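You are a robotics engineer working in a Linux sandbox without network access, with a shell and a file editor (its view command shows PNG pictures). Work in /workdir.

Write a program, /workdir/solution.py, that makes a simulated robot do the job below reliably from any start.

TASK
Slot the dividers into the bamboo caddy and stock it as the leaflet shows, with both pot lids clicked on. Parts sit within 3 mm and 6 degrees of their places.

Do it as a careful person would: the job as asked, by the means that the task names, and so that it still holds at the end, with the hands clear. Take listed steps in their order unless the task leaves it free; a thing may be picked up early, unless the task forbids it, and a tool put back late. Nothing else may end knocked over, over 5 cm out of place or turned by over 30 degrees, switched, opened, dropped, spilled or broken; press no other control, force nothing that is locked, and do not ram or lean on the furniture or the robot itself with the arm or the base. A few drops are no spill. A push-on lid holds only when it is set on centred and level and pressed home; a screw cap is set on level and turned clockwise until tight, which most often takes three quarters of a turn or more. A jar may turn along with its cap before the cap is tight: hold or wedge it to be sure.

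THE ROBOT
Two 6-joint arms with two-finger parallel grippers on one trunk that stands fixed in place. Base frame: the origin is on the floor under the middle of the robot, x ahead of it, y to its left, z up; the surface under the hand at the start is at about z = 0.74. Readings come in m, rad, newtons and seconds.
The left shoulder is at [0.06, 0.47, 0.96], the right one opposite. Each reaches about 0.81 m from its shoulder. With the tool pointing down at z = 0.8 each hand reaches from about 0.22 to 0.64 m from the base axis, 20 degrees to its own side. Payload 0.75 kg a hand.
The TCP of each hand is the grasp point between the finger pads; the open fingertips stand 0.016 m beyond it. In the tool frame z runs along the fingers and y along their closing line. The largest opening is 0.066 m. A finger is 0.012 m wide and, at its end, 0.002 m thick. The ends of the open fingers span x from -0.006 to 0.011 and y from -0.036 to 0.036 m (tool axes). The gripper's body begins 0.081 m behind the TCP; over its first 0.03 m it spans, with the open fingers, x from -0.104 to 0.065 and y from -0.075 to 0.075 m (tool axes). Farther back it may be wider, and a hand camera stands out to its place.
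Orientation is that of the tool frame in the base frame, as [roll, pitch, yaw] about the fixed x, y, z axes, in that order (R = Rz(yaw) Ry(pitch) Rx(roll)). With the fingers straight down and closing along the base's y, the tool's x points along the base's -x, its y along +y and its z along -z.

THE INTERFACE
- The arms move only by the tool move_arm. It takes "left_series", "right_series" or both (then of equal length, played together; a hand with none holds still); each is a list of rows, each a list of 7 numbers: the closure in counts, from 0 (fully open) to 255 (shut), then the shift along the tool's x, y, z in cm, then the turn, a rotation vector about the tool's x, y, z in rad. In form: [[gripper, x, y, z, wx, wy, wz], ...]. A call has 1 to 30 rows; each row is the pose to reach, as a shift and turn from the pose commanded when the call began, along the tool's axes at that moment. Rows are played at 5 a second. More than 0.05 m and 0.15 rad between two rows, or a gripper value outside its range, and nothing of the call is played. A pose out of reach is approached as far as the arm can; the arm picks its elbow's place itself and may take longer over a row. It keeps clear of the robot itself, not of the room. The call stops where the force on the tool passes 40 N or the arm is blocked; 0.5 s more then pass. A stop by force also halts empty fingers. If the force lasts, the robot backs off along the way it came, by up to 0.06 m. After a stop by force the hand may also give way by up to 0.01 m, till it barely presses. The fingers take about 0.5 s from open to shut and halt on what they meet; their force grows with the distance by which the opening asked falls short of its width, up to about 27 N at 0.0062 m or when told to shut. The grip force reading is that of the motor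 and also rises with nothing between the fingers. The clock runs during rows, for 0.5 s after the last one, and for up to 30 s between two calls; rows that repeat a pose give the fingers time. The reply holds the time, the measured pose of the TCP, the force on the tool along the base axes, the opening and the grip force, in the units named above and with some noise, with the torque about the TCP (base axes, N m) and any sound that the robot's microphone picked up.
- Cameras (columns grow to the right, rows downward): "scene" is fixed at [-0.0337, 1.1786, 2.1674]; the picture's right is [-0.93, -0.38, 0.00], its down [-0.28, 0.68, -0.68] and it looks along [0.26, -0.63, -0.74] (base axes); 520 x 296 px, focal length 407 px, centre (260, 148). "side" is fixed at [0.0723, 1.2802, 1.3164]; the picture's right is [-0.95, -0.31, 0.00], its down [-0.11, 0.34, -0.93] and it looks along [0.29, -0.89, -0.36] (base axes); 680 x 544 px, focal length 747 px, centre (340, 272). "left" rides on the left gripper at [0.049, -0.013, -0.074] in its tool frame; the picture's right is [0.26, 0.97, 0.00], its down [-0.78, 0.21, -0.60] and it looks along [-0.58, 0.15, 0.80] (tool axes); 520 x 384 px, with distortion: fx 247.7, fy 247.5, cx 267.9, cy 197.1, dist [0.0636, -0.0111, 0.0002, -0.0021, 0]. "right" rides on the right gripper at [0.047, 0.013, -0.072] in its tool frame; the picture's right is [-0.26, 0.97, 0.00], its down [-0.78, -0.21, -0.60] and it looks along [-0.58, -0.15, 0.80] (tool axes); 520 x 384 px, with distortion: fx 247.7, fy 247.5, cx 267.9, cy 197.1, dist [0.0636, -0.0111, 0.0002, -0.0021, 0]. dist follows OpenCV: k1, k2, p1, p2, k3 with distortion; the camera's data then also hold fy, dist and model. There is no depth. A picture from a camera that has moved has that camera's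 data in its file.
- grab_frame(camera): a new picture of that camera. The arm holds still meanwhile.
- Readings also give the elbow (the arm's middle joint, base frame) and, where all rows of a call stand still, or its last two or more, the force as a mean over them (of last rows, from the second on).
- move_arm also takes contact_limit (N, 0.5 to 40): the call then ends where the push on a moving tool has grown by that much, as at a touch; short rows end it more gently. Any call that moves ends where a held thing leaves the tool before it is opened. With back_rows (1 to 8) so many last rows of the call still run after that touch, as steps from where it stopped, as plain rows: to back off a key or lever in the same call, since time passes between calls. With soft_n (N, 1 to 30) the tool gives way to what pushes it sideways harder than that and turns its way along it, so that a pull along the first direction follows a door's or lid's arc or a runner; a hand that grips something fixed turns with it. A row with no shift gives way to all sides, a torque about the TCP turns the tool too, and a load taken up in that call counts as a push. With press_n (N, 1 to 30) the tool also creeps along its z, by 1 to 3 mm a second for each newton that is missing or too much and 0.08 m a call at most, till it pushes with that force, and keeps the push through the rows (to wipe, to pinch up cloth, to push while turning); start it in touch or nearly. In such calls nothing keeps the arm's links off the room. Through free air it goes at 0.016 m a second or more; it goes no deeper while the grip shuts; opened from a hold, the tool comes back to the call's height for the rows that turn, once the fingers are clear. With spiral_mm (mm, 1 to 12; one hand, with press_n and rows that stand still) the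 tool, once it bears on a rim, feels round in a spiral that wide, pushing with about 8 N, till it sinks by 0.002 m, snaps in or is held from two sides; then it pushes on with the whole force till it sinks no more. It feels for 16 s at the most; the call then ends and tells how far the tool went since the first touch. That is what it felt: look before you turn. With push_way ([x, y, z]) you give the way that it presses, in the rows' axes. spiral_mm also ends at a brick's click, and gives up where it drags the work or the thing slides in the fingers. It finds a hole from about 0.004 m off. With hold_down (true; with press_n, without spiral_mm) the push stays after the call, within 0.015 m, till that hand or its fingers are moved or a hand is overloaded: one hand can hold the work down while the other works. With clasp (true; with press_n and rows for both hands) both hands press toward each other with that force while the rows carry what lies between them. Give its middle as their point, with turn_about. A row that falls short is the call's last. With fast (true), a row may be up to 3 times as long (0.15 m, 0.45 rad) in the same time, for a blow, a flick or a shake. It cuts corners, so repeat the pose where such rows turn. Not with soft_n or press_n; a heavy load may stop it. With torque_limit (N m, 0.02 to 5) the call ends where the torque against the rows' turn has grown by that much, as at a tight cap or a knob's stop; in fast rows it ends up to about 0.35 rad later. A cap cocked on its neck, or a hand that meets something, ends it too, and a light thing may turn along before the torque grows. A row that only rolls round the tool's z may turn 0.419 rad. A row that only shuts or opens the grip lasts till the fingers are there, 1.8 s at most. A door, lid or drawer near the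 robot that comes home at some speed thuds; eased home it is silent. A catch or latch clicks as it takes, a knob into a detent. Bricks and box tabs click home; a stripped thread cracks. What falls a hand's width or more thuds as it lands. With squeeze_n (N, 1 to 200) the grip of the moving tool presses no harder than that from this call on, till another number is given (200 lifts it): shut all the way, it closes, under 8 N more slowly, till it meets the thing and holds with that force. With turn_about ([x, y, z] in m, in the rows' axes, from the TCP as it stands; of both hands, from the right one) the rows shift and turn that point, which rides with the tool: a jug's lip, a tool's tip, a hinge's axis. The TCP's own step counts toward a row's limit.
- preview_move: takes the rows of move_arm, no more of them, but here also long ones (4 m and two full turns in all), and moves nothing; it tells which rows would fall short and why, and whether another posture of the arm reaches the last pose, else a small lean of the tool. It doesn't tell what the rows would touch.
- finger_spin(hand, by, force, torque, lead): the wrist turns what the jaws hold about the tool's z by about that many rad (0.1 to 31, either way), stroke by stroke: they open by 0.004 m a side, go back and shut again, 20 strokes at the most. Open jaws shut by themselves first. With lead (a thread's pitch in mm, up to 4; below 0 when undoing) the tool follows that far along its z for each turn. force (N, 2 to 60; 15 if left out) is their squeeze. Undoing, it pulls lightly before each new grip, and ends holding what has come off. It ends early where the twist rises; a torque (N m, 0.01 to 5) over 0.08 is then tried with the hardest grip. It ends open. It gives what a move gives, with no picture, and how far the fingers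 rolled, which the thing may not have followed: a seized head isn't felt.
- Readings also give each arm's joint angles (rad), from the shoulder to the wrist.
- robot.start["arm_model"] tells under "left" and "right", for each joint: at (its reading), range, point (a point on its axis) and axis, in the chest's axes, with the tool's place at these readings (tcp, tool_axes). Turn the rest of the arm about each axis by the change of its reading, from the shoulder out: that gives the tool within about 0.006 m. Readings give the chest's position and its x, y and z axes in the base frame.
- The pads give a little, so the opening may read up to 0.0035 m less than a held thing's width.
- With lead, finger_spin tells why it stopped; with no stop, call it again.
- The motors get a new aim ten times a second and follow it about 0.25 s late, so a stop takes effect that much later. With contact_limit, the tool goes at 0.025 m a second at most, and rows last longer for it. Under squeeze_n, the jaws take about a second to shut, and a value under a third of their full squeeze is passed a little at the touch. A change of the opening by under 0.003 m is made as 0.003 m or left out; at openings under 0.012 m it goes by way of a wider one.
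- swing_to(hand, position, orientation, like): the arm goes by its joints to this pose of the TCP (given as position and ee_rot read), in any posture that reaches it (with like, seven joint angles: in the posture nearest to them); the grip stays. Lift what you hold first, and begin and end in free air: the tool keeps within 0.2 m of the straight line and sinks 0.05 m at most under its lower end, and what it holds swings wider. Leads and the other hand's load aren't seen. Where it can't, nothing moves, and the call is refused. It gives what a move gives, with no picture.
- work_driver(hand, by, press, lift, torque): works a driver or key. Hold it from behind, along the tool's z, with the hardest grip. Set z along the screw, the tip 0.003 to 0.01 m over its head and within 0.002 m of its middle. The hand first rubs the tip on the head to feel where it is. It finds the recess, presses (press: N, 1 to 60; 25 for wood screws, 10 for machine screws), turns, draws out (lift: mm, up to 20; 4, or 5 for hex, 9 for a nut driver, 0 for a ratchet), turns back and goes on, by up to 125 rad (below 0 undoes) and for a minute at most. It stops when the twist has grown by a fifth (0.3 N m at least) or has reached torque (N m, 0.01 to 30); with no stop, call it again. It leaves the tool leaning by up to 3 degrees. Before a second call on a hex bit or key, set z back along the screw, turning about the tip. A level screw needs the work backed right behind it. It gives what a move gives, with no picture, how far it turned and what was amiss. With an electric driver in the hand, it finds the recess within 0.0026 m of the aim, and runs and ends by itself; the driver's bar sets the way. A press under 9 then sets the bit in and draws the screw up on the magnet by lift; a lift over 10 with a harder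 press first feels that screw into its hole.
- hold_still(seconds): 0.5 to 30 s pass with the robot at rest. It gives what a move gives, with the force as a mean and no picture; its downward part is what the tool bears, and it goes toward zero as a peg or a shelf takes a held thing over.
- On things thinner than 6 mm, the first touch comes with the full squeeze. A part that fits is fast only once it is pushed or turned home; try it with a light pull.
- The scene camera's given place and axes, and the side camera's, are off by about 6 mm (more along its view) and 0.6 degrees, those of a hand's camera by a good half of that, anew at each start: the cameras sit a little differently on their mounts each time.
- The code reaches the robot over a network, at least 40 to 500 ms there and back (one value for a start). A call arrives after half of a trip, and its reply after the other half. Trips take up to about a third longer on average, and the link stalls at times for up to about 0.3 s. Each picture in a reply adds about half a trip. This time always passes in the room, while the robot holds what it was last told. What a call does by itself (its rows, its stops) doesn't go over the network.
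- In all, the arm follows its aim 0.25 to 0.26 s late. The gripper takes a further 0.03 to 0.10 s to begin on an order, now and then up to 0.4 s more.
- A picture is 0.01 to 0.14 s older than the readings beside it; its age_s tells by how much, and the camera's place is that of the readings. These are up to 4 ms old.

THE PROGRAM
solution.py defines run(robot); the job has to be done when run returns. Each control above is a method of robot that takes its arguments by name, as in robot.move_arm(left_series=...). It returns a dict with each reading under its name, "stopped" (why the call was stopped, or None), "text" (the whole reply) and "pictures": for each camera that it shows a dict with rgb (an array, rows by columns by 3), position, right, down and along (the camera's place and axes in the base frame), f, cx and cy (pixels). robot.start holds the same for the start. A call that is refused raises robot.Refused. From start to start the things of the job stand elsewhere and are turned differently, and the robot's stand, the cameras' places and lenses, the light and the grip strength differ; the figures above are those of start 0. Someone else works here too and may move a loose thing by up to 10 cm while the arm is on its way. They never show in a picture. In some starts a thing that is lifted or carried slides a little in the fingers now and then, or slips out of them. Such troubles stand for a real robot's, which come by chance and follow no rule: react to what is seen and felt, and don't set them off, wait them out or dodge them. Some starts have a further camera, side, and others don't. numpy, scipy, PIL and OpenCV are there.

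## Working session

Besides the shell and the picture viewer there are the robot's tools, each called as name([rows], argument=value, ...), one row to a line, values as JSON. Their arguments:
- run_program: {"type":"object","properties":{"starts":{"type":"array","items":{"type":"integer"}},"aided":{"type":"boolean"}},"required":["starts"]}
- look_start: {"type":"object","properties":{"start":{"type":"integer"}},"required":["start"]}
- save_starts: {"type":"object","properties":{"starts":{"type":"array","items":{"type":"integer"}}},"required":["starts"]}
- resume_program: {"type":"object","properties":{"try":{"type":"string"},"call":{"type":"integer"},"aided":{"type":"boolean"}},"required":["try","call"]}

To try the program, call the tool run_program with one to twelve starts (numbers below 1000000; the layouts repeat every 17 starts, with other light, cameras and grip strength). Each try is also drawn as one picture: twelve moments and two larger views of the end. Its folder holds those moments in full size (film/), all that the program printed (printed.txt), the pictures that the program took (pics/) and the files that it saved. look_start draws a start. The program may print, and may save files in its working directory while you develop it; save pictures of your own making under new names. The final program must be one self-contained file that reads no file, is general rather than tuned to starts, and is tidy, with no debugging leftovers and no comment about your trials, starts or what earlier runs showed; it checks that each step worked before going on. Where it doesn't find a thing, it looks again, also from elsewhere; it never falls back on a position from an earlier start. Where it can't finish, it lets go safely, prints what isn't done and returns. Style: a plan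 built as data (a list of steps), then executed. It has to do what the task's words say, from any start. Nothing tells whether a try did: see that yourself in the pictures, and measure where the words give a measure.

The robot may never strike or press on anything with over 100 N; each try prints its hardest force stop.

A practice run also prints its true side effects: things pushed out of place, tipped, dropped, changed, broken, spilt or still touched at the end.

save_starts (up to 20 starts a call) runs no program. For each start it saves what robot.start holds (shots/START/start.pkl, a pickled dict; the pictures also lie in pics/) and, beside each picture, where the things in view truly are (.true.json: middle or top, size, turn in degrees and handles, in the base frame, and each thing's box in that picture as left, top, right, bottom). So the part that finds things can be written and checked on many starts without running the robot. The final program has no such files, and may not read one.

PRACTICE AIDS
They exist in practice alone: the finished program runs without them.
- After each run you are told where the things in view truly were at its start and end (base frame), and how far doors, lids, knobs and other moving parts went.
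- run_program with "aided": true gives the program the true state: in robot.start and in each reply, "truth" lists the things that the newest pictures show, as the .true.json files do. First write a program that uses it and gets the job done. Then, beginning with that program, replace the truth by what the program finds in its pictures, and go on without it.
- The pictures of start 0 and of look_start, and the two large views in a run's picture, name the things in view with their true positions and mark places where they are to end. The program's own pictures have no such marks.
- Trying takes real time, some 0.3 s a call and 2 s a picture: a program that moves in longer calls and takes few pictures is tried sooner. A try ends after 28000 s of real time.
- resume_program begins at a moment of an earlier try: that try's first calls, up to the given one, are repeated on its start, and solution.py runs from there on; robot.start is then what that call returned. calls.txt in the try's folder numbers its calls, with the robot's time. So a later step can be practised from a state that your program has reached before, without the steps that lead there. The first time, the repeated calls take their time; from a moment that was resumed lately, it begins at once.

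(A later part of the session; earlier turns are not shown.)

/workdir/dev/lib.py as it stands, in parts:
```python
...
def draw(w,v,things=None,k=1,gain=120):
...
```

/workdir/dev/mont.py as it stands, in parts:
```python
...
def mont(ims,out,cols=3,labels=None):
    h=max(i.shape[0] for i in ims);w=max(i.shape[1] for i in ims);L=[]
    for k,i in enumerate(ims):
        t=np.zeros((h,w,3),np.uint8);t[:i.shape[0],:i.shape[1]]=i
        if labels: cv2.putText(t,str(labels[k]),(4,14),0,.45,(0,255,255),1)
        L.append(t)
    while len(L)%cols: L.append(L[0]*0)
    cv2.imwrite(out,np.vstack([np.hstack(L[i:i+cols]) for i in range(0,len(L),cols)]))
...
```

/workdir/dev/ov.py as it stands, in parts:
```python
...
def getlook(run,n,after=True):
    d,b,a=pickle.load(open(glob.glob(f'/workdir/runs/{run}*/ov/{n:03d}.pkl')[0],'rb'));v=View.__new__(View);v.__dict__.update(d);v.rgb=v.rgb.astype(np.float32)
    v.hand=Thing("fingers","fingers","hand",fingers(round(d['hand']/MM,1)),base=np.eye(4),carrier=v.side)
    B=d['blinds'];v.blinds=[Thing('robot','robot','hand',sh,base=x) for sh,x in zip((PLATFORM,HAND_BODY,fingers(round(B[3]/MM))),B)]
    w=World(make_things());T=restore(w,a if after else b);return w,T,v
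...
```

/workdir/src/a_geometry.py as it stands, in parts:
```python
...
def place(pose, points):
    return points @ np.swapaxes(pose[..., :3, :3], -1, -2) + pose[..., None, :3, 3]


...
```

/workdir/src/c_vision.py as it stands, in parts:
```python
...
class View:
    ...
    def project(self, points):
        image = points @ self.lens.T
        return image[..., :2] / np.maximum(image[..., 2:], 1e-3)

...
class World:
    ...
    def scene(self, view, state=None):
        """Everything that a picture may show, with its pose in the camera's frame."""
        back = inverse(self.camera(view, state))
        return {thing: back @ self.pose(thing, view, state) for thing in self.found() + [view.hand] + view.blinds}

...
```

View /workdir/runs/018_start9/film.png

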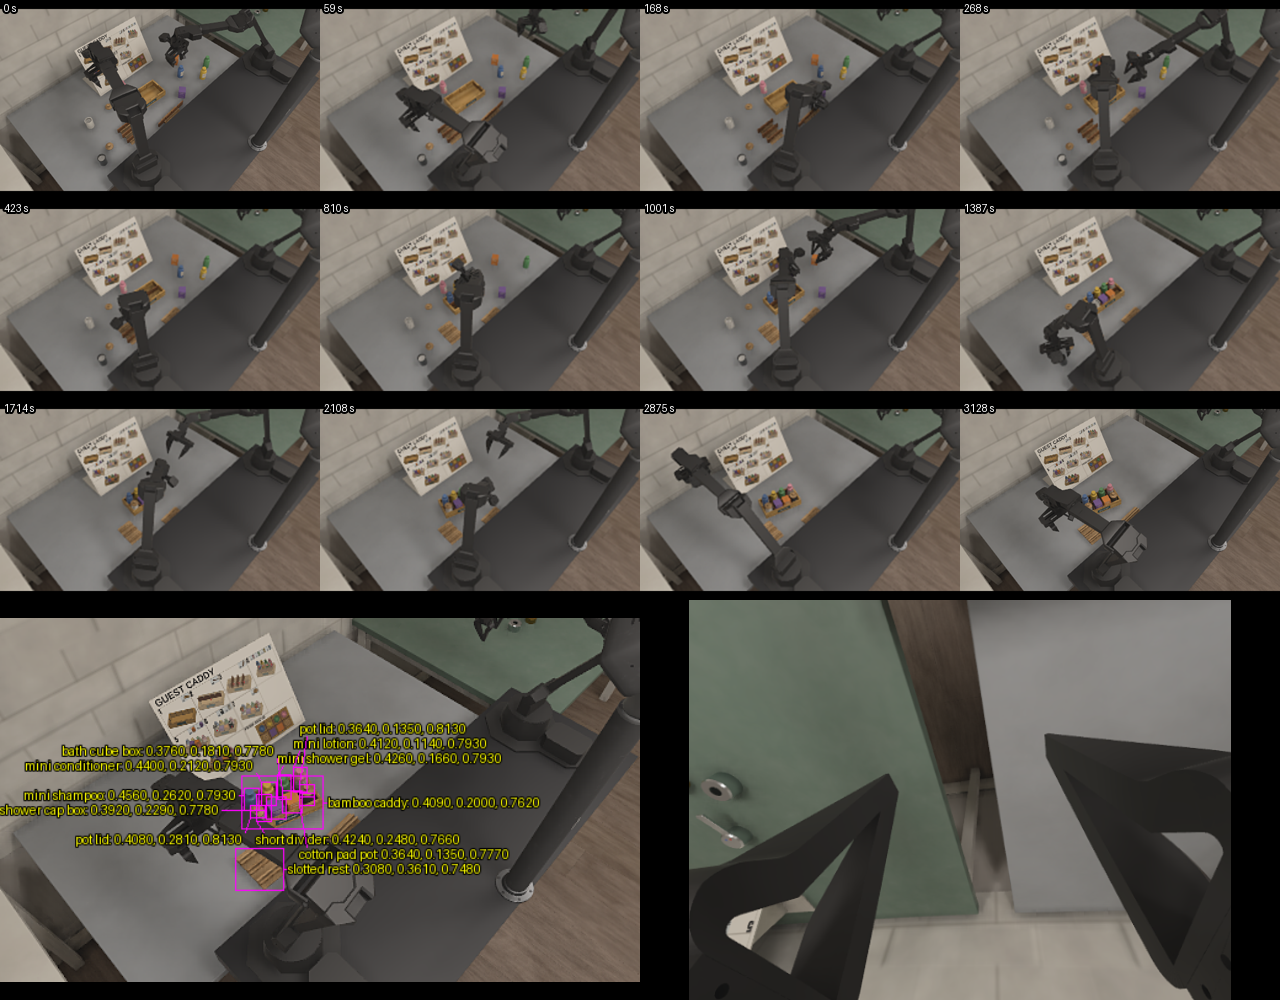

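```bash
cd /workdir; ls runs/018_start9 | head -20; grep -n "PICK\|PLACE\|SEARCH\|##\|found\|SURVEY" runs/018_start9/log.txt | cut -c1-150; awk '/PLACE lid/{p=1} p' runs/018_start9/log.txt | head -90 | cut -c1-200
```

```text
calls.txt
film
film.png
log.txt
moves.pkl
ov
pics
printed.txt
solution.py
1:SURVEY missing [] call 58
2:PICK long divider left tilt 0 v [-24.0 0.0 39.0] call 58 t 130.3
12:PLACE long divider caddy [0.0 0.0 8.0] call 71
31:PICK long divider left tilt 0 v [24.0 0.0 39.0] call 96 t 228.1
41:PLACE long divider caddy [0.0 0.0 8.0] call 110
59:PICK short divider 1 left tilt 0 v [-24.0 0.0 39.0] call 132 t 298.4
69:PLACE short divider 1 caddy [-51.0 0.0 8.0] call 147
88:PICK short divider 2 left tilt 0 v [-24.0 0.0 39.0] call 173 t 393.2
98:PLACE short divider 2 caddy [0.0 0.0 8.0] call 188
117:PICK short divider 2 left tilt 0 v [24.0 0.0 39.0] call 211 t 478.8
128:PLACE short divider 2 caddy [0.0 0.0 8.0] call 226
147:PICK short divider 3 left tilt 0 v [-24.0 0.0 39.0] call 252 t 575.4
157:PLACE short divider 3 caddy [51.0 0.0 8.0] call 267
184:PICK shampoo left tilt 37 v [-3.7 6.5 91.7] call 303 t 684.6
194:PLACE shampoo caddy [-76.5 25.5 8.0] call 317
208:PICK conditioner left tilt 44 v [-4.6 8.0 91.3] call 336 t 760.7
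218:PLACE conditioner caddy [-25.5 25.5 8.0] call 351
241:PICK shower gel right tilt 44 v [-2.4 -8.9 91.3] call 380 t 857.8
251:PLACE shower gel caddy [25.5 25.5 8.0] call 394
265:PICK lotion left tilt 12 v [-1.7 1.0 91.0] call 415 t 942.4
275:PLACE lotion caddy [76.5 25.5 8.0] call 429
289:PICK shower cap box left tilt 0 v [0.0 0.0 63.0] call 447 t 1016.2
299:PLACE shower cap box caddy [-25.5 -25.5 8.0] call 462
313:PICK bath cube box right tilt 0 v [0.0 0.0 63.0] call 482 t 1098.8
323:PLACE bath cube box None [260.0 0.0 740.0] call 497
332:PICK bath cube box left tilt 0 v [0.0 0.0 66.0] call 511 t 1185.2
342:PLACE bath cube box caddy [25.5 -25.5 8.0] call 525
362:PICK swab pot left tilt 12 v [-1.9 -1.1 61.6] call 550 t 1270.7
372:PLACE swab pot caddy [-76.5 -25.5 8.0] call 564
386:PICK pad pot left tilt 12 v [1.9 -1.1 61.6] call 585 t 1352.6
396:PLACE pad pot caddy [76.5 -25.5 8.0] call 600
413:PICK lid 1 left tilt 12 ^ [-2.2 0.0 31.4] call 624 t 1444.1
423:PLACE lid 1 swab pot [0.0 0.0 49.0] call 640
447:## no click
452:PICK lid 2 left tilt 12 ^ [0.6 -2.1 31.4] call 676 t 1557.7
462:PLACE lid 2 pad pot [0.0 0.0 49.0] call 691
474:## Trying again, as the left arm was stopped: stopped in row 3 (left hand): the force on the tool passed its limit at 40 N (the readings are from 
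476:PLACE lid 2 pad pot [0.0 0.0 49.0] call 721
529:## no click
534:PICK lid 2 left tilt 12 ^ [1.1 -1.9 31.4] call 875 t 2122.8
538:## Trying again, as the lid 2 isn't where it was.
540:SEARCH lid 2 call 883
541:## Trying again, as the lid 2 isn't found.
542:SEARCH lid 2 call 968
543:## Trying again, as the lid 2 isn't found.
544:SEARCH lid 2 call 1055
545:## Trying again, as the lid 2 isn't found.
546:SEARCH lid 2 call 1142
547:## Trying again, as the lid 2 isn't found.
548:SEARCH lid 2 call 1229
549:## Trying again, as the lid 2 isn't found.
550:## Stopping, as the lid could not be put in its place.
PLACE lid 1 swab pot [0.0 0.0 49.0] call 640
  look 150 l longd=8 shortd1=21 lid1=52 | rel [2.7 -2.4 34.9 -0.1 -3.9 -0.3] hand [2.6 -0.0 1.7 -3.8] | err [-3.4 -0.3 1.1] tilt 1 z [90.0 119.0]
  look 151 r lid1=64 | rel [2.5 -2.5 34.4 -0.1 -3.7 -0.3] hand [2.4 -0.1 1.3 -3.6] | err [-3.5 -0.5 0.5] tilt 1 z [90.0 119.0]
    reach z=73.3 [-1.3 1.8 -0.7 0.0 0.1 -0.0] F [-1  0  4]
    trim 6
  look 152 r lid1=38 | rel [0.1 -1.6 12.3 -0.6 0.0 -0.9] hand [2.4 -0.1 1.2 -3.6] | err [-3.1 -0.7 0.5] tilt 4 z [67.0 99.0]
    dip 7.4 went 7.3 [-2  3  4]
  look 153 r lid1=77 | rel [-1.0 0.1 4.5 0.4 0.9 -0.9] hand [2.3 -0.1 0.8 -3.2] | err [-3.7 -0.5 -0.2] tilt 4 z [60.0 91.0]
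   text: heard: snap
    press False 
        [-0.1 0.2 -0.4] [1.1, 0.0, 6.1] 
        [-1.1 -0.5 -1.4] [-1.6, 1.4, 8.4] 
        [-1.5 -0.6 -1.7] [-0.1, 1.3, 10.0] 
        [-1.8 -0.6 -1.8] [-1.2, 1.8, 12.8] 
        [-2.0 -0.5 -1.9] [2.3, 2.0, 15.6] 
        [-2.2 -0.5 -2.1] [3.8, 1.4, 16.8] 
        [-2.4 -0.5 -3.1] [4.2, 1.0, 19.3] 
        [-2.3 -0.6 -3.1] [15.3, -5.9, 23.2] 
        [-2.8 -0.7 -3.3] [7.1, 1.4, 22.4] 
        [-3.9 -0.2 -4.5] [11.6, -1.5, 23.6] 
        [-4.1 -0.3 -4.6] [15.0, -5.2, 26.2] 
        [-4.3 -0.4 -4.8] [15.6, -5.4, 29.8] 
        [-4.7 -0.7 -4.8] [16.8, -3.9, 32.0] 
        [-3.5 0.6 -3.8] [-8.7, 5.8, 0.9]
## no click
  look 154 r lid1=75 | rel [-1.7 0.3 2.1 0.9 -0.8 -1.0] hand [4.6 -0.1 2.0 -5.6] | err [-4.0 -1.2 -0.6] tilt 3 z [59.0 89.0]
    reach z=114.1 [-0.3 0.3 -0.4 0.0 -0.1 0.2] F [ -2   0 -10]
  look 155 l longd=7 shortd1=27 swabpot=17 lid1=32 | rel [-1.7 0.3 2.1 0.9 -0.8 -1.0] | err [-8.0 -2.2 0.4] tilt 0 z [59.0 87.0]
  look 156 r lid1=90 | rel [-0.7 -0.3 2.4 1.2 -0.6 -1.0] | err [-4.5 -1.6 0.6] tilt 0 z [59.0 87.0]
PICK lid 2 left tilt 12 ^ [0.6 -2.1 31.4] call 676 t 1557.7
  look 157 l lid2=100 | err [-5.3 0.2 -0.2] tilt 0 z [0.0 28.0]
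    reach z=57.2 [-0.0 1.2 -0.9 -0.1 -0.2 0.0] F [2 1 8]
  look 158 l lid2=100 | err [-5.5 0.4 -0.2] tilt 0 z [0.0 28.0]
    reach z=47.2 [-0.3 -0.5 -0.5 0.3 -0.1 0.2] F [4 1 7]
    trim 1
    reach z=37.2 [-0.4 0.4 -1.4 0.3 0.0 -0.0] F [ 6  0 -6]
    reach z=31.2 [-0.4 0.2 -0.4 0.3 0.2 -0.2] F [0 2 4]
    fingers -> 15.3 32.7
    reach z=51.5 [-0.0 -0.8 -0.0 -0.0 -0.1 0.1] F [  5   0 -12]
PLACE lid 2 pad pot [0.0 0.0 49.0] call 691
  look 159 l longd=13 shortd3=11 lid2=40 | rel [-2.4 0.5 26.4 -2.3 0.2 0.2] hand [0.0 -0.6 -0.4 -0.5] | err [-2.4 0.0 -0.5] tilt 2 z [84.0 114.0]
  look 160 r lid2=41 | rel [-2.1 0.7 26.2 -2.2 0.3 0.2] hand [0.0 -0.6 -0.6 -0.5] | err [-2.4 0.0 -0.6] tilt 2 z [84.0 114.0]
    reach z=74.2 [-0.4 1.2 2.4 0.3 -0.3 -3.0] F [ 11 -15  -4]
    trim 2
  look 161 r padpot=37 lid2=59 | rel [0.1 2.4 13.3 2.2 -0.0 -0.3] hand [-0.1 -0.1 -0.3 -0.1] | err [-2.6 0.1 -0.5] tilt 4 z [70.0 102.0]
    trim 3
  look 162 r padpot=33 lid2=45 | rel [0.5 0.8 12.5 1.1 0.2 1.7] hand [-0.1 -0.2 -0.2 0.1] | err [-2.9 -0.6 -0.4] tilt 2 z [70.0 100.0]
    dip 7.7 went 6.6 [-2  2  4]
  look 163 r padpot=21 lid2=58 | rel [0.0 -1.0 6.1 0.9 0.6 1.8] hand [-0.2 -0.0 -0.0 0.3] | err [-3.0 -0.1 -0.7] tilt 2 z [64.0 94.0]
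   text: heard: snap
   text: stopped in row 3 (left hand): the force on the tool passed its limit at 40 N (the readings are from after the stop); the commanded pose is now the measured one
## Trying again, as the left arm was stopped: stopped in row 3 (left hand): the force on the tool passed its limit at 40 N (the readings are from after the stop); the commanded pose is now the measure
    reach z=138.6 [2.8 2.5 -8.6 -1.2 0.6 0.0] F [ -1   0 -10]
PLACE lid 2 pad pot [0.0 0.0 49.0] call 721
  look 164 l longd=11 shortd2=31 shortd3=32 lid2=36 | rel [0.6 0.5 30.3 -0.3 0.1 -0.2] hand [-0.1 -0.0 -0.0 0.3] | err [-3.4 -0.0 -2.5] tilt 3 z [90.0 120.0]
    refit padpot 18->40
  look 165 r longd=15 padpot=40 lid2=56 | rel [12.4 2.0 28.0 1.6 0.6 -0.2] hand [-0.6 1.7 -2.4 0.8] | err [-2.0 0.1 -4.9] tilt 3 z [90.0 120.0]
    reach z=74.3 [7.6 -1.2 4.7 0.7 -1.2 -0.6] F [  9 -16  -4]
    trim 16
  look 166 r longd=16 padpot=44 lid2=35 | rel [4.0 3.7 12.3 0.2 -0.2 1.7] hand [-0.6 1.7 -2.7 0.8] | err [-2.1 0.2 -4.5] tilt 5 z [73.0 105.0]
    trim 7
    refit padpot 33->53
  look 167 r longd=39 lid2=38 | rel [4.3 3.9 12.1 0.2 -0.5 2.6] hand [-0.6 1.7 -2.7 0.7] | err [-2.1 0.5 -4.6] tilt 7 z [73.0 105.0]
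    trim 15
  look 168 r longd=16 padpot=31 lid2=40 | rel [4.7 3.9 12.9 -1.8 -0.8 3.6] hand [0.1 -0.6 -2.9 0.1] | err [-3.4 0.4 -4.8] tilt 7 z [73.0 107.0]
    dip 8.5 went 1.1 [-5  5  2]
  look 169 r longd=13 padpot=37 lid2=43 | rel [4.9 3.4 11.7 -1.5 -0.5 3.9] hand [0.1 -0.6 -3.1 0.3] | err [-3.2 0.2 -5.0] tilt 7 z [72.0 106.0]
    reach z=79.3 [1.8 -3.6 -3.2 -0.7 0.1 3.5] F [ 10 -16  -6]
    refit lid2 38->50
  look 170 l longd=5 shortd3=0 padpot=20 lid2=50 | rel [4.9 0.3 23.9 -3.7 -1.1 4.9] hand [0.6 -1.3 2.7 -0.8] | err [-3.1 -0.2 1.1] tilt 6 z [78.0 112.0]
    refit lid2 50->68
  look 171 r longd=24 padpot=35 lid2=68 | rel [5.6 -1.4 18.6 -7.3 -2.2 4.9] hand [1.0 -2.6 -2.7 -1.8] | err [-4.1 -0.5 -4.3] tilt 6 z [79.0 112.0]
    reach z=74.3 [5.4 -3.6 0.3 -0.0 -0.5 -0.1] F [  8 -19  -4]
    trim 14
    refit padpot 34->51
  look 172 r longd=17 lid2=40 | rel [6.5 5.0 13.8 -0.8 -0.8 1.2] hand [1.4 -3.8 -2.7 -2.0] | err [-2.9 -0.5 -3.9] tilt 7 z [73.0 107.0]
    trim 15
  look 173 r longd=1 padpot=24 lid2=47 | rel [3.7 3.1 12.7 -3.4 -1.3 4.1] hand [2.0 -6.3 -3.0 -2.9] | err [-4.2 0.2 -4.0] tilt 11 z [70.0 108.0]
    trim 15
  look 174 r longd=1 padpot=26 lid2=47 | rel [3.3 3.0 13.0 -1.2 -0.6 1.6] hand [2.3 -7.5 -2.7 -3.4] | err [-4.1 -0.3 -3.7] tilt 9 z [71.0 107.0]
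    dip 8.4 went 5.7 [-5  4  3]
  look 175 r longd=13 lid2=48 | rel [5.5 2.3 7.7 -1.9 -0.5 2.0] hand [2.5 -8.0 -2.6 -3.5] | err [-4.3 -0.7 -3.1] tilt 9 z [65.0 101.0]
    reach z=79.3 [2.5 -2.4 -3.7 -0.6 -0.1 1.3] F [  8 -16 -10]
  look 176 l longd=6 shortd2=2 shortd3=4 lid2=36 | rel [4.7 0.0 18.2 -0.4 -0.0 2.1] hand [2.5 -8.0 -2.5 -3.5] | err [-4.2 -0.5 -2.5] tilt 7 z [76.0 111.0]
  look 177 r longd=28 padpot=19 lid2=59 | rel [4.8 -0.2 17.7 -2.3 -0.6 2.1] hand [2.5 -8.1 -3.4 -4.0] | err [-3.9 -0.4 -4.1] tilt 7 z [76.0 111.0]
    reach z=74.3 [3.3 -0.5 1.6 -0.0 -0.7 -1.2] F [  8 -18  -4]
    trim 1
  look 178 r longd=27 padpot=43 lid2=60 | rel [3.1 4.8 15.7 -1.1 -1.6 0.2] hand [2.9 -9.5 -3.8 -4.6] | err [-4.7 -0.2 -3.9] tilt 9 z [74.0 110.0]
    trim 10
  look 179 r longd=19 padpot=30 lid2=43 | rel [3.3 3.1 13.1 -0.2 -0.6 3.4] hand [3.0 -10.0 -3.6 -4.8] | err [-3.8 0.1 -3.6] tilt 7 z [72.0 106.0]
```

```bash
cd /workdir && sed -n '2,183p' runs/018_start9/log.txt | grep -v "reach z=\(..\.\|...\.\).*zzz" | cut -c1-170
```

```text
PICK long divider left tilt 0 v [-24.0 0.0 39.0] call 58 t 130.3
  look 1 l longd=57 | err [-3.1 -0.9 0.0] tilt 0 z [6.0 42.0]
    reach z=71.0 [-0.6 0.7 -0.2 -0.0 -0.1 -0.1] F [ 0 -3  6]
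  look 2 l longd=63 | err [-3.3 -1.2 0.0] tilt 0 z [6.0 42.0]
    reach z=61.0 [-0.2 0.5 -0.7 0.3 0.1 0.0] F [ 2 -3  7]
    trim 1
    reach z=51.0 [-1.4 -0.1 -1.0 0.3 -0.0 0.2] F [ 0 -1 -7]
    reach z=45.0 [-0.2 -0.4 0.6 0.0 -0.3 0.1] F [ 2 -3  5]
    fingers -> 3.9 33.3
    reach z=64.4 [0.1 0.0 1.0 0.1 0.1 0.0] F [ -1   1 -10]
PLACE long divider caddy [0.0 0.0 8.0] call 71
  look 3 l  | rel [-0.6 1.1 56.6 0.1 0.2 0.4] hand [-0.0 0.0 -0.0 0.0] | err [-2.3 -0.2 -0.0] tilt 0 z [64.0 101.0]
  look 4 r longd=87 shortd1=26 | rel [-0.1 1.2 56.8 0.3 0.3 0.4] hand [0.5 0.1 0.1 0.0] | err [-2.3 -0.7 0.1] tilt 0 z [64.0 101.0]
    reach z=51.3 [-1.8 -0.8 -1.8 -0.5 0.5 0.4] F [ 0 -1  5]
    trim 1
  look 5 r longd=80 shortd1=26 | rel [0.8 2.0 40.3 0.4 -0.1 0.2] hand [0.4 0.2 0.3 0.0] | err [-2.7 -0.5 0.6] tilt 0 z [48.0 84.0]
    dip 8.5 went 7.0 [-1  0  4]
    reach z=35.3 [0.9 1.1 0.7 -0.1 0.1 0.0] F [-1  0  5]
  look 6 r longd=63 shortd1=26 | rel [0.4 0.7 27.3 -0.1 1.2 0.1] hand [-0.0 0.2 -0.1 1.2] | err [-3.5 -0.6 0.6] tilt 1 z [34.0 73.0]
    reach z=26.3 [-0.7 -0.1 -0.6 0.1 0.1 -0.0] F [ 3 -3  5]
  look 7 r longd=67 shortd1=30 | rel [-0.1 -0.2 17.4 0.1 -0.1 0.0] hand [0.6 0.2 -0.1 1.0] | err [-3.3 -0.7 0.7] tilt 0 z [25.0 62.0]
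    reach z=17.3 [0.0 -0.2 -0.3 0.1 -0.2 0.0] F [ 2 -2  5]
  look 8 r longd=69 shortd1=34 | rel [-0.1 -0.1 8.8 0.1 -0.1 0.0] hand [0.5 0.2 -0.1 1.1] | err [-3.2 -0.7 0.1] tilt 0 z [16.0 53.0]
    reach z=6.8 [0.3 0.5 1.6 0.1 -0.1 0.1] F [-3  2  8]
  look 9 r longd=67 shortd1=30 | rel [-0.2 0.4 -0.1 0.1 0.2 0.1] hand [-0.0 0.2 -0.2 1.4] | err [-2.6 -0.7 0.2] tilt 0 z [8.0 44.0]
    reach z=71.4 [-0.0 -0.4 1.5 0.0 -0.1 0.0] F [-1  1 -9]
  look 10 l longd=84 | rel [-0.8 0.1 -0.3 0.0 0.3 -0.0] | err [-2.7 0.4 0.0] tilt 0 z [8.0 44.0]
    refit longd 30->56
  look 11 r longd=56 shortd1=34 | rel [-5.8 -4.8 -0.3 -0.0 0.3 0.3] | err [-7.2 5.6 -0.1] tilt 0 z [8.0 44.0]
PICK long divider left tilt 0 v [24.0 0.0 39.0] call 96 t 228.1
  look 12 l longd=46 | err [-2.7 7.3 -1.2] tilt 0 z [8.0 44.0]
    reach z=71.4 [-1.2 1.3 2.4 -0.2 -0.0 -0.2] F [ 0 -2  5]
  look 13 l longd=73 shortrest=44 | err [-2.8 6.8 -1.2] tilt 0 z [8.0 44.0]
    reach z=61.2 [0.4 -0.8 0.7 -0.1 -0.2 -0.1] F [-11  12   3]
    trim 1
    reach z=51.2 [0.9 0.0 0.9 -0.1 -0.2 0.0] F [-13  11   4]
    reach z=45.2 [0.9 -1.1 -1.9 0.1 -0.0 -0.1] F [-5  4  5]
    fingers -> 3.9 33.1
    reach z=66.7 [0.0 0.1 0.2 0.3 0.2 0.1] F [ 4 -4 -9]
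PLACE long divider caddy [0.0 0.0 8.0] call 110
  look 14 l  | rel [-0.8 0.3 57.7 0.4 0.3 -0.2] hand [0.0 -0.0 -0.0 -0.0] | err [-2.4 6.2 -1.0] tilt 1 z [65.0 105.0]
  look 15 r longd=58 | rel [6.0 0.5 58.7 0.6 -1.2 -0.1] hand [6.6 0.2 0.7 -1.5] | err [-2.3 0.1 -0.0] tilt 1 z [65.0 105.0]
    reach z=51.3 [-0.5 0.0 -1.7 -0.3 0.3 0.0] F [-6  5  3]
    trim 1
  look 16 r longd=76 | rel [0.3 1.1 39.6 0.3 -0.1 -0.1] hand [6.8 0.2 1.3 -1.4] | err [-2.1 -0.3 -0.1] tilt 0 z [47.0 84.0]
    dip 7.9 went 6.7 [ 4 -3  5]
    reach z=35.3 [0.1 0.1 1.0 -0.0 0.2 0.2] F [ 1 -1  5]
  look 17 r longd=84 | rel [0.1 0.1 27.8 -0.0 0.2 0.1] hand [6.7 0.3 1.1 -1.5] | err [-1.9 -0.1 0.1] tilt 0 z [36.0 72.0]
    reach z=26.3 [-0.9 -0.9 -0.1 -0.3 0.5 0.1] F [-1  1  5]
  look 18 r longd=80 | rel [-0.7 -0.4 18.3 -0.2 0.8 0.2] hand [6.7 0.3 1.6 -1.1] | err [-2.7 -0.3 0.6] tilt 1 z [25.0 63.0]
    reach z=17.3 [-0.2 -0.0 0.7 0.3 0.3 -0.1] F [ 3 -2  5]
  look 19 r longd=68 | rel [-0.2 0.1 9.6 0.3 0.2 -0.0] hand [6.8 0.3 1.4 -1.2] | err [-2.5 0.2 0.8] tilt 0 z [17.0 53.0]
    reach z=6.8 [0.5 0.0 1.5 0.4 0.2 0.1] F [ 4 -1  7]
  look 20 r longd=77 | rel [0.4 0.0 -0.0 0.4 0.1 0.2] hand [6.8 0.3 1.4 -1.3] | err [-2.5 -0.4 0.3] tilt 0 z [8.0 44.0]
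    reach z=71.9 [0.0 0.3 0.6 -0.2 -0.1 -0.1] F [ -1   2 -10]
  look 21 l longd=87 shortrest=37 | rel [-0.1 -0.3 -0.0 -0.0 0.1 -0.0] | err [-2.9 0.1 0.3] tilt 0 z [8.0 44.0]
  look 22 r longd=67 | rel [0.1 -0.2 0.2 -0.0 -0.0 0.0] | err [-2.8 -0.1 0.6] tilt 0 z [8.0 44.0]
PICK short divider 1 left tilt 0 v [-24.0 0.0 39.0] call 132 t 298.4
  look 23 l shortrest=36 shortd1=89 | err [-3.3 0.6 0.1] tilt 0 z [6.0 42.0]
    reach z=71.1 [0.1 -0.6 -1.2 0.2 -0.2 0.1] F [ 2 -3  6]
  look 24 l shortrest=34 shortd1=89 | err [-3.3 0.6 0.1] tilt 0 z [6.0 42.0]
    reach z=61.0 [-0.7 -0.1 0.3 0.1 -0.2 0.2] F [ 2 -2  7]
    trim 2
    reach z=51.0 [0.4 1.6 1.0 -0.5 -0.1 -0.1] F [-3  2  5]
    reach z=45.0 [-1.1 0.7 -0.1 -0.5 -0.1 -0.1] F [-4  0  6]
    fingers -> 3.9 32.8
    reach z=65.1 [0.6 -0.8 -1.2 0.4 0.2 0.0] F [  0   0 -11]
PLACE short divider 1 caddy [-51.0 0.0 8.0] call 147
  look 25 l longd=28 | rel [0.5 -0.8 57.1 0.0 0.2 0.2] hand [-0.0 0.0 -0.0 0.0] | err [-1.0 0.4 7.5] tilt 3 z [55.0 97.0]
  look 26 r longd=21 shortd1=70 shortd2=41 | rel [-2.3 -0.7 51.1 0.0 3.4 0.2] hand [-2.2 0.0 -5.9 3.2] | err [-2.5 0.2 1.4] tilt 3 z [55.0 97.0]
    reach z=51.4 [0.6 0.1 0.9 0.1 -0.1 0.1] F [ 14 -11  -4]
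    trim 4
  look 27 r longd=22 shortd1=62 shortd2=37 | rel [-0.6 -0.2 38.4 -0.2 -0.5 0.4] hand [-2.4 0.1 -6.3 2.8] | err [-3.5 0.2 0.8] tilt 0 z [45.0 82.0]
    dip 6.9 went 3.8 [2 0 8]
    reach z=35.4 [-1.0 0.7 -0.2 0.1 -0.1 0.0] F [-5  2  5]
  look 28 r longd=29 shortd1=83 shortd2=41 | rel [-0.6 0.9 26.6 0.2 -0.2 0.0] hand [-2.1 0.0 -6.5 2.7] | err [-3.4 0.0 1.0] tilt 0 z [34.0 70.0]
    reach z=26.4 [0.4 0.5 0.1 0.2 -0.2 0.0] F [-4  4  5]
  look 29 r longd=32 shortd1=76 shortd2=41 | rel [0.1 0.6 18.1 0.2 -0.0 0.0] hand [-2.3 0.1 -6.4 2.9] | err [-3.6 -0.5 0.5] tilt 0 z [25.0 62.0]
    reach z=17.4 [1.0 0.3 7.4 0.1 -0.1 0.2] F [-5  5 20]
  look 30 r longd=30 shortd1=69 shortd2=41 | rel [0.5 0.4 16.4 0.1 -0.2 0.2] hand [-2.6 0.1 -6.3 2.7] | err [-3.1 0.2 0.8] tilt 1 z [24.0 60.0]
    reach z=6.9 [0.8 -0.1 2.0 -0.2 0.2 0.1] F [-1  0  9]
  look 31 r longd=35 shortd1=68 shortd2=41 | rel [-0.4 0.2 0.5 -0.1 0.2 0.2] hand [-3.0 0.1 -6.3 2.8] | err [-4.0 -0.2 0.9] tilt 0 z [8.0 44.0]
    reach z=78.2 [0.2 -1.6 -0.4 0.3 0.2 0.6] F [ 0 -1 -8]
  look 32 l longd=40 shortd1=58 lotion=43 | rel [-0.6 -0.0 0.6 0.9 -0.4 0.1] | err [-5.0 0.2 1.0] tilt 0 z [8.0 44.0]
    refit shortd1 47->66
  look 33 r longd=30 shortd1=66 shortd2=41 | rel [-2.5 -0.2 0.5 0.9 -0.0 -0.1] | err [-6.6 0.0 0.8] tilt 0 z [8.0 44.0]
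PICK short divider 2 left tilt 0 v [-24.0 0.0 39.0] call 173 t 393.2
  look 34 l shortd2=73 | err [-4.3 -0.2 0.0] tilt 0 z [6.0 42.0]
    reach z=71.0 [0.2 -0.4 -0.2 0.2 0.3 -0.0] F [ 3 -1  6]
  look 35 l shortd2=85 | err [-4.4 -0.1 0.0] tilt 0 z [6.0 42.0]
    reach z=61.0 [0.4 -1.4 -0.2 0.2 0.1 -0.2] F [1 0 7]
    trim 1
    reach z=51.0 [0.8 0.6 0.5 -0.3 0.1 0.2] F [ 1 -1  6]
    reach z=45.0 [-1.0 -0.4 -0.1 0.1 -0.3 -0.4] F [4 0 7]
    fingers -> 3.9 33.1
    reach z=65.0 [0.8 0.1 0.3 -0.2 -0.1 -0.1] F [ -1   1 -11]
PLACE short divider 2 caddy [0.0 0.0 8.0] call 188
  look 36 l longd=43 shortd1=41 | rel [-1.2 0.6 55.3 0.2 0.5 0.1] hand [0.0 -0.0 0.0 -0.0] | err [-2.4 -0.1 -0.4] tilt 1 z [63.0 100.0]
  look 37 r longd=28 shortd2=73 | rel [-1.2 0.6 55.7 0.3 0.1 0.1] hand [0.1 0.0 0.4 -0.4] | err [-2.2 0.0 -0.0] tilt 1 z [63.0 100.0]
    reach z=51.3 [-1.6 2.2 -2.8 0.5 0.6 -0.2] F [ 3 -3  6]
    trim 2
  look 38 r longd=27 shortd2=68 | rel [1.2 -1.8 40.8 -0.5 -0.4 -0.0] hand [0.3 0.1 0.9 -0.6] | err [-3.0 -0.2 0.1] tilt 0 z [48.0 85.0]
    dip 9.2 went 7.3 [-7  8  3]
    reach z=35.3 [1.0 -0.5 1.9 -0.0 -0.0 -0.0] F [0 1 6]
  look 39 r longd=30 shortd2=70 | rel [1.0 -0.3 28.7 -0.0 0.0 -0.0] hand [0.2 0.1 0.6 -0.6] | err [-3.0 -0.0 1.0] tilt 1 z [36.0 73.0]
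    reach z=26.3 [1.5 -1.2 2.5 -0.1 0.0 -0.0] F [ 2 -1  7]
  look 40 r longd=31 shortd2=65 | rel [1.3 -0.7 21.0 -0.1 -0.4 -0.2] hand [0.6 0.1 1.2 -0.9] | err [-2.3 0.1 1.3] tilt 1 z [28.0 65.0]
    reach z=17.3 [1.2 -0.5 0.6 0.1 -0.1 -0.1] F [-5  4  4]
  look 41 r longd=35 shortd2=72 | rel [0.0 -0.4 9.6 0.1 0.7 -0.1] hand [-0.3 0.1 1.2 -0.2] | err [-2.9 0.3 0.8] tilt 1 z [16.0 54.0]
    reach z=6.8 [0.1 -0.3 2.4 0.3 0.8 0.0] F [-7  6  8]
  look 42 r longd=33 shortd2=65 | rel [-0.7 -0.3 0.8 0.3 0.8 -0.0] hand [-1.0 0.1 1.1 -0.2] | err [-3.6 0.4 1.1] tilt 1 z [8.0 45.0]
    reach z=72.4 [0.5 0.3 0.1 -0.1 0.1 0.0] F [ -1   0 -10]
  look 43 l longd=34 shortd2=57 | rel [-0.5 0.0 1.2 0.4 0.8 0.3] | err [-3.7 0.7 1.4] tilt 0 z [8.0 44.0]
    refit shortd2 44->64
  look 44 r longd=35 shortd2=64 | rel [-2.6 -0.7 0.7 0.5 -0.0 0.2] | err [-6.0 0.1 0.9] tilt 0 z [8.0 44.0]
PICK short divider 2 left tilt 0 v [24.0 0.0 39.0] call 211 t 478.8
    refit shortd2 42->55
  look 45 l shortd1=35 shortd2=55 | err [-1.4 5.1 0.4] tilt 0 z [8.0 44.0]
    reach z=73.5 [-0.6 -0.7 0.2 0.5 -0.2 -0.3] F [ 0 -2  5]
  look 46 l longd=34 shortd1=39 shortd2=49 | err [-2.1 5.1 0.5] tilt 0 z [8.0 44.0]
    reach z=63.6 [0.0 -1.5 0.4 0.5 -0.1 -0.2] F [ 1 -1  5]
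    trim 2
    reach z=53.6 [-0.5 -0.3 -0.1 0.2 -0.3 0.0] F [ 5 -5 -5]
    reach z=47.6 [0.5 -0.3 -0.0 0.2 -0.1 -0.1] F [-4  4  6]
    fingers -> 3.9 32.5
    reach z=67.6 [-1.0 -1.5 2.4 0.2 -0.1 -0.1] F [ 5 -4 -8]
PLACE short divider 2 caddy [0.0 0.0 8.0] call 226
    refit caddy 36->81
  look 47 l  | rel [1.4 5.7 56.9 0.1 -0.2 -0.2] hand [-0.0 0.0 0.0 0.0] | err [-3.2 -0.3 1.2] tilt 0 z [64.0 101.0]
  look 48 r longd=30 shortd2=69 | rel [1.2 5.7 56.7 0.1 -0.2 -0.2] hand [-0.1 -0.0 -0.1 0.0] | err [-3.1 -0.0 1.0] tilt 0 z [64.0 101.0]
    reach z=51.3 [0.7 0.6 -0.3 0.3 -0.1 -0.1] F [ 2 -1  6]
    trim 2
  look 49 r longd=26 shortd2=64 | rel [-0.9 1.4 40.6 0.4 0.9 0.2] hand [-0.3 -0.1 0.5 0.6] | err [-3.0 -0.6 0.8] tilt 0 z [47.0 84.0]
    dip 9.3 went 5.1 [-6  5  8]
    reach z=35.3 [0.9 -0.2 -0.8 -0.2 -0.0 0.1] F [-9  7  4]
  look 50 r longd=24 shortd2=85 | rel [0.8 -0.1 26.2 -0.2 -0.3 0.1] hand [-0.3 -0.0 0.4 0.4] | err [-3.2 0.0 0.5] tilt 0 z [33.0 70.0]
    reach z=26.3 [1.2 -0.1 -0.7 -0.2 -0.5 -0.3] F [-7  5  5]
  look 51 r longd=30 shortd2=86 | rel [0.6 -0.1 17.3 -0.2 -0.1 -0.3] hand [-0.9 -0.0 0.5 0.8] | err [-3.1 0.1 0.6] tilt 1 z [24.0 61.0]
    reach z=17.3 [-0.5 0.7 0.3 -0.2 -0.0 -0.4] F [-1  0  5]
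  look 52 r longd=29 shortd2=78 | rel [-0.2 0.6 9.4 -0.2 -0.2 -0.3] hand [-0.6 -0.1 0.6 0.6] | err [-3.3 -0.7 0.7] tilt 0 z [16.0 53.0]
    reach z=6.8 [-1.3 0.7 2.0 -0.1 -0.0 -0.2] F [ 1 -1  9]
  look 53 r longd=30 shortd2=68 | rel [-0.3 0.6 0.7 -0.1 0.2 -0.2] hand [0.0 -0.1 0.8 0.8] | err [-3.9 0.2 1.0] tilt 0 z [8.0 44.0]
    reach z=72.4 [0.3 0.2 1.5 0.0 0.0 0.2] F [ -2   0 -10]
  look 54 l longd=33 shortd2=51 | rel [0.1 0.1 0.5 -0.0 0.5 0.1] | err [-4.6 0.8 0.7] tilt 0 z [8.0 44.0]
  look 55 r longd=32 | rel [0.1 0.1 0.5 -0.0 0.5 0.1] | err [-4.5 0.8 0.7] tilt 0 z [8.0 44.0]
PICK short divider 3 left tilt 0 v [-24.0 0.0 39.0] call 252 t 575.4
  look 56 l shortd3=88 | err [-4.6 0.5 0.0] tilt 0 z [6.0 42.0]
    reach z=71.0 [0.5 -0.8 -1.2 0.2 -0.2 -0.3] F [2 0 7]
  look 57 l shortd3=88 | err [-4.5 0.4 0.0] tilt 0 z [6.0 42.0]
    reach z=61.0 [-0.1 -0.3 -0.2 0.3 -0.2 -0.2] F [1 0 7]
    trim 1
    reach z=51.0 [-0.4 0.8 1.3 -0.5 -0.2 -0.3] F [-1  0  8]
    reach z=45.0 [0.3 -0.9 0.1 -0.1 0.1 0.2] F [2 1 7]
    fingers -> 3.9 32.8
    reach z=64.7 [0.1 -0.2 0.4 0.0 0.0 0.0] F [ -2   1 -13]
PLACE short divider 3 caddy [51.0 0.0 8.0] call 267
  look 58 l shortd1=43 shortd2=39 | rel [-1.1 1.8 53.9 0.4 0.6 -0.6] hand [-0.0 0.0 -0.0 0.0] | err [-2.7 -0.5 0.1] tilt 1 z [62.0 98.0]
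  look 59 r longd=32 shortd3=83 | rel [-0.7 1.7 53.9 0.3 -0.2 -0.5] hand [0.4 -0.1 -0.0 -0.8] | err [-2.5 -0.6 0.1] tilt 1 z [62.0 98.0]
    reach z=51.2 [-3.2 1.2 -3.2 0.4 0.5 -0.4] F [-1  2  5]
    trim 4
  look 60 r longd=32 shortd3=69 | rel [1.7 -0.7 40.6 -0.6 -0.7 -0.1] hand [0.5 -0.0 0.7 -1.0] | err [-3.4 0.1 0.8] tilt 0 z [48.0 84.0]
    dip 9.2 went 5.5 [-7  7  5]
    reach z=35.2 [-0.0 -0.6 3.1 -0.1 -0.2 -0.1] F [-6  7  8]
  look 61 r longd=34 shortd3=62 | rel [1.3 -0.3 31.4 -0.0 -2.8 -0.1] hand [1.8 0.0 1.9 -3.7] | err [-2.4 -0.8 0.6] tilt 3 z [37.0 77.0]
    reach z=56.2 [-0.3 0.7 -1.3 -0.2 0.3 -0.1] F [-2  1 -9]
  look 62 l shortd1=44 shortd2=37 | rel [0.4 0.9 47.1 -0.1 0.4 -0.1] hand [1.8 0.0 1.9 -3.7] | err [-2.7 -0.2 1.3] tilt 1 z [54.0 91.0]
  look 63 r longd=28 shortd3=75 | rel [0.1 0.9 47.2 -0.1 0.3 -0.1] hand [1.6 0.0 2.0 -3.8] | err [-2.8 -0.2 1.4] tilt 1 z [54.0 91.0]
    reach z=51.2 [-0.3 0.5 0.4 -0.0 0.4 -0.0] F [-10  11   2]
    trim 2
  look 64 r longd=28 shortd3=68 | rel [1.4 -1.3 40.0 -0.2 -0.1 0.0] hand [1.8 0.0 2.2 -4.1] | err [-2.6 -0.5 1.2] tilt 0 z [47.0 84.0]
    dip 8.1 went 5.7 [-8  9  5]
    reach z=35.2 [0.5 -0.6 1.3 0.2 0.3 0.0] F [-4  5  4]
  look 65 r longd=38 shortd3=78 | rel [0.3 -0.5 28.5 0.2 0.3 0.0] hand [1.5 0.0 2.4 -4.1] | err [-3.6 0.1 0.8] tilt 1 z [35.0 73.0]
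    reach z=26.2 [0.4 -0.3 0.8 0.5 0.5 0.1] F [-6  7  4]
  look 66 r longd=40 shortd3=87 | rel [-0.1 -0.1 18.6 0.5 0.4 -0.1] hand [1.6 0.1 2.2 -4.1] | err [-3.4 -0.7 0.8] tilt 1 z [25.0 63.0]
    reach z=17.2 [-0.2 0.0 -0.3 0.2 -0.0 0.0] F [ 3 -2  5]
  look 67 r shortd3=74 | rel [-0.2 0.1 8.7 0.2 0.1 -0.1] hand [1.5 0.1 2.1 -4.0] | err [-3.6 -0.5 0.9] tilt 1 z [16.0 53.0]
    reach z=6.7 [-0.9 -0.1 1.7 0.0 0.1 -0.0] F [0 1 8]
  look 68 r shortd3=49 | rel [-0.9 -0.1 0.6 0.1 -0.2 0.0] hand [1.6 0.1 2.5 -4.3] | err [-3.3 -0.6 0.9] tilt 0 z [8.0 44.0]
    reach z=71.6 [1.0 0.5 2.6 -0.2 0.2 -0.0] F [ -2   1 -10]
  look 69 l longd=39 shortd1=33 shortd3=66 | rel [-0.9 -0.7 0.5 -1.8 -0.6 0.1] | err [-3.4 -0.7 0.8] tilt 0 z [8.0 44.0]
  look 70 r  | rel [-0.9 -0.7 0.5 -1.8 -0.6 0.1] | err [-3.5 -0.7 0.8] tilt 0 z [8.0 44.0]
```

View /workdir/runs/018_start2/film.png

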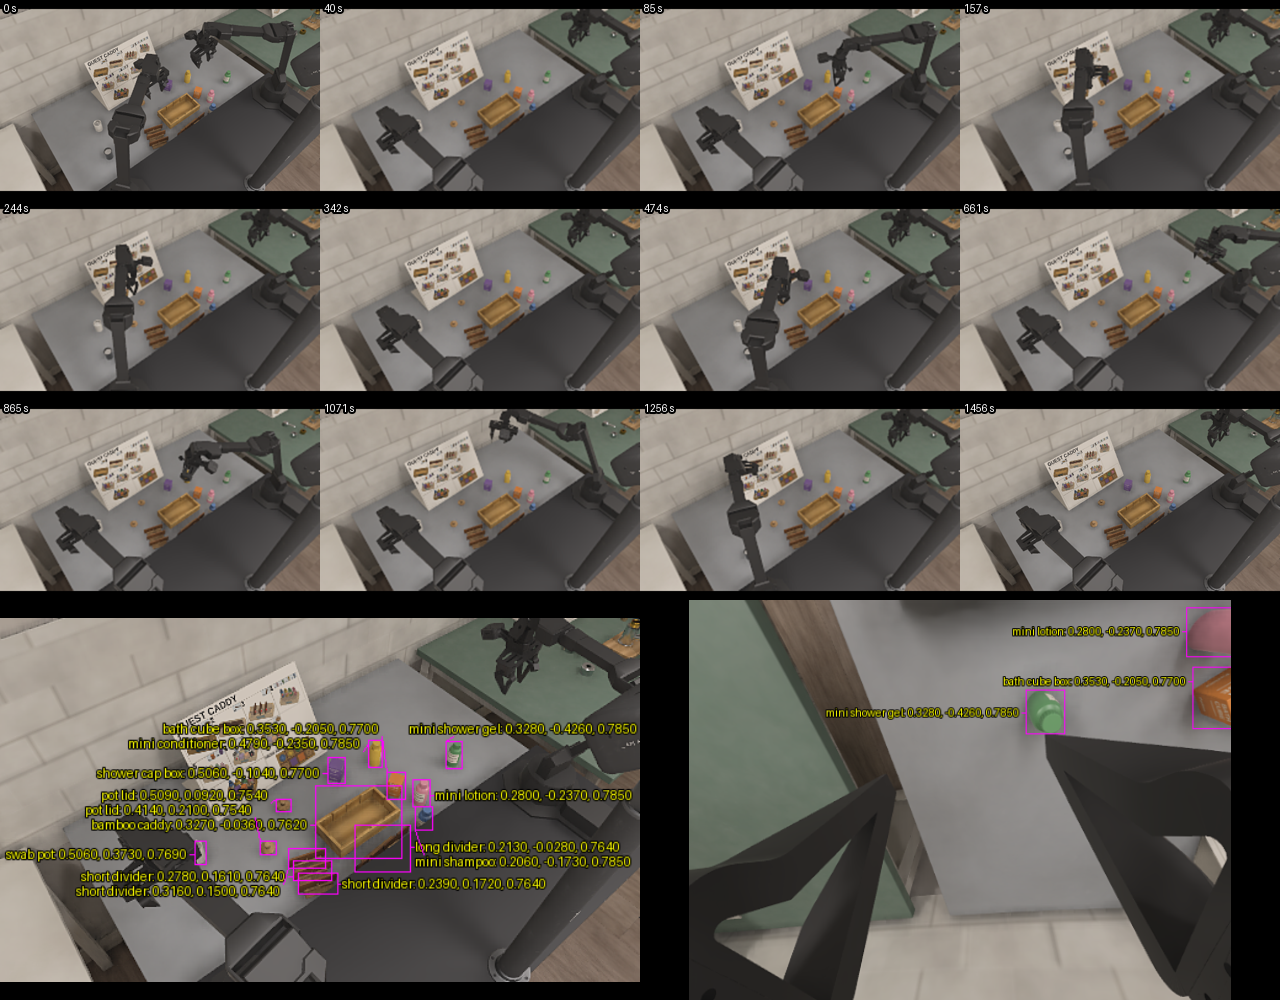

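```bash
cd /workdir && grep -n "snap" -r runs/018_start9/calls.txt runs/018_start9/printed.txt | head; sed -n '655,672p' runs/018_start9/calls.txt | cut -c1-160; cd dev && K=1.5 BOX="60,460,0,300" python ov.py 018_start9 10 11 26 33 156 163
```

```text
655 1529.4 s move_arm
656 1529.8 s grab_frame
657 1531.6 s move_arm
658 1533.1 s move_arm
659 1534.6 s move_arm
660 1536.1 s move_arm
661 1537.5 s move_arm
662 1538.9 s move_arm
663 1540.3 s move_arm
664 1541.8 s move_arm
665 1543.2 s move_arm
666 1544.7 s move_arm
667 1546.0 s move_arm
668 1547.4 s move_arm
669 1548.8 s move_arm
670 1550.5 s move_arm
671 1550.8 s grab_frame
672 1553.2 s move_arm
```

View /workdir/pics/a.png

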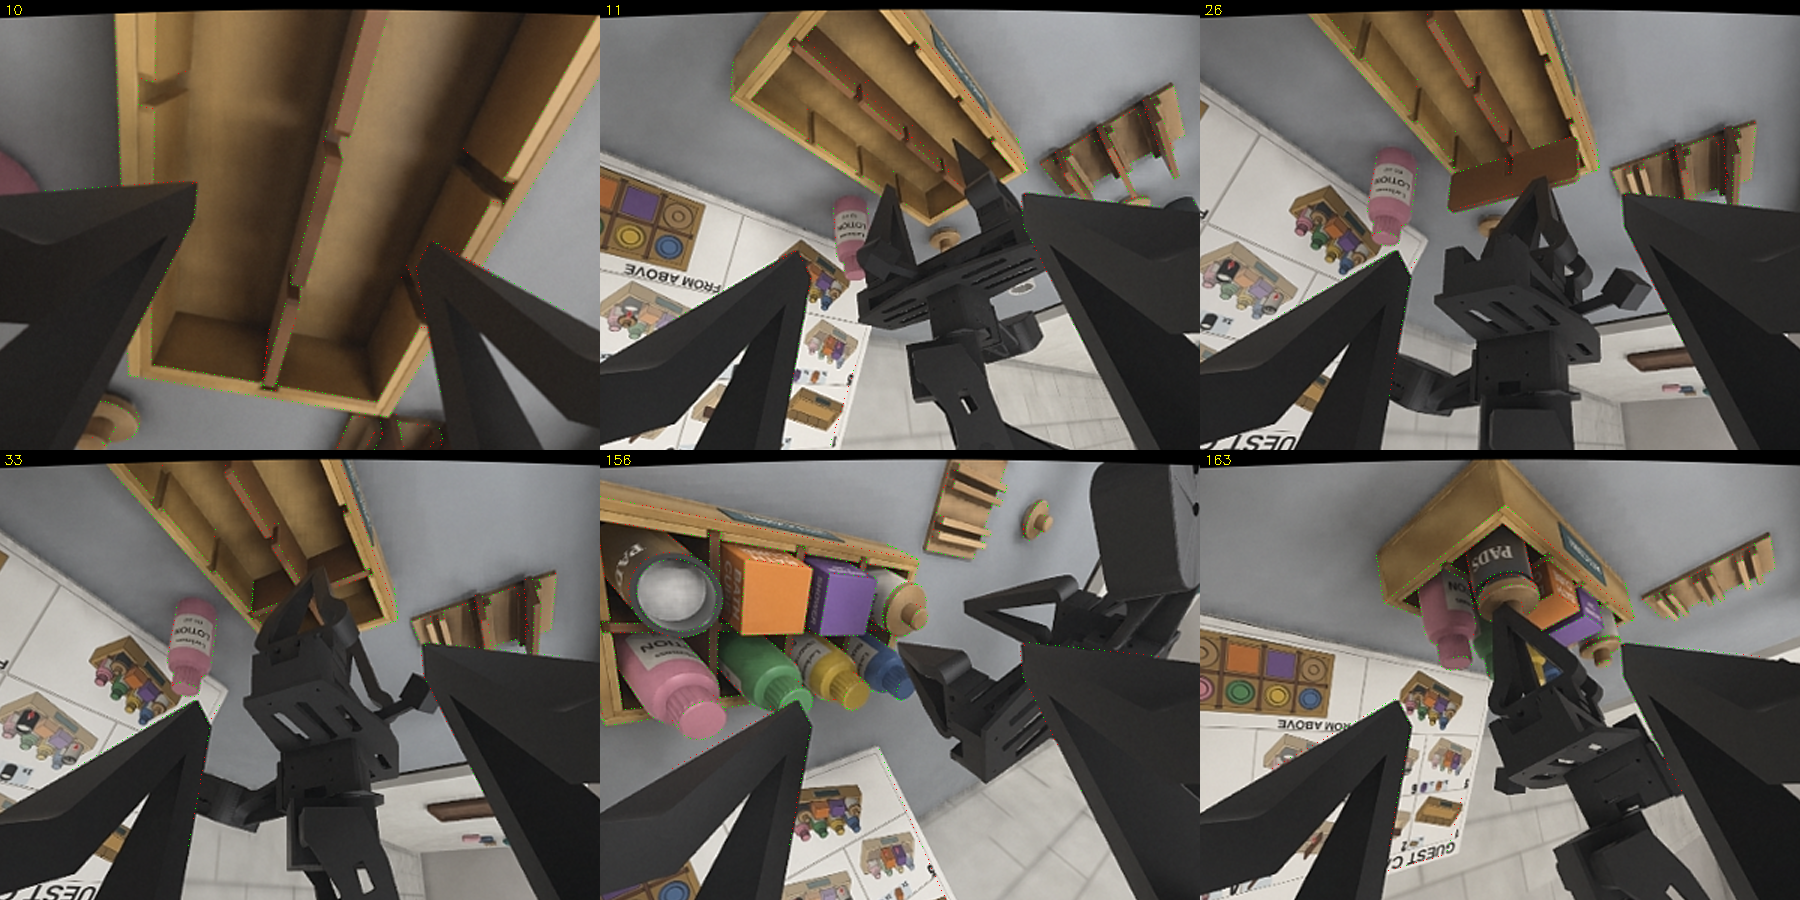

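```bash
cd /workdir/dev && python - <<'E'
from ov import *
ims=[]
for n,name in((157,'lid 2'),(158,'lid 2'),(150,'lid 1'),(152,'lid 1'),(155,'lid 1'),(156,'lid 1'),(160,'lid 2'),(161,'lid 2'),(163,'lid 2'),(165,'lid 2')):
    w,T,v=getlook('018_start9',n);P=w.scene(v)[T[name]];c=v.project(place(P,T[name].shape.middle[None]))[0];r=int(.04*248/P[2,3]);k=380/(2*r)
    im=draw(w,v,[T[name],T['pad pot'],T['swab pot']],k,150);im=cv2.copyMakeBorder(im,400,400,400,400,0);x,y=(c*k+400).astype(int);ims.append(im[y-190:y+190,x-190:x+190])
mont(ims,'/workdir/pics/a.png',5,[157,158,150,152,155,156,160,161,163,165])
E
```

```text
(no output)
```

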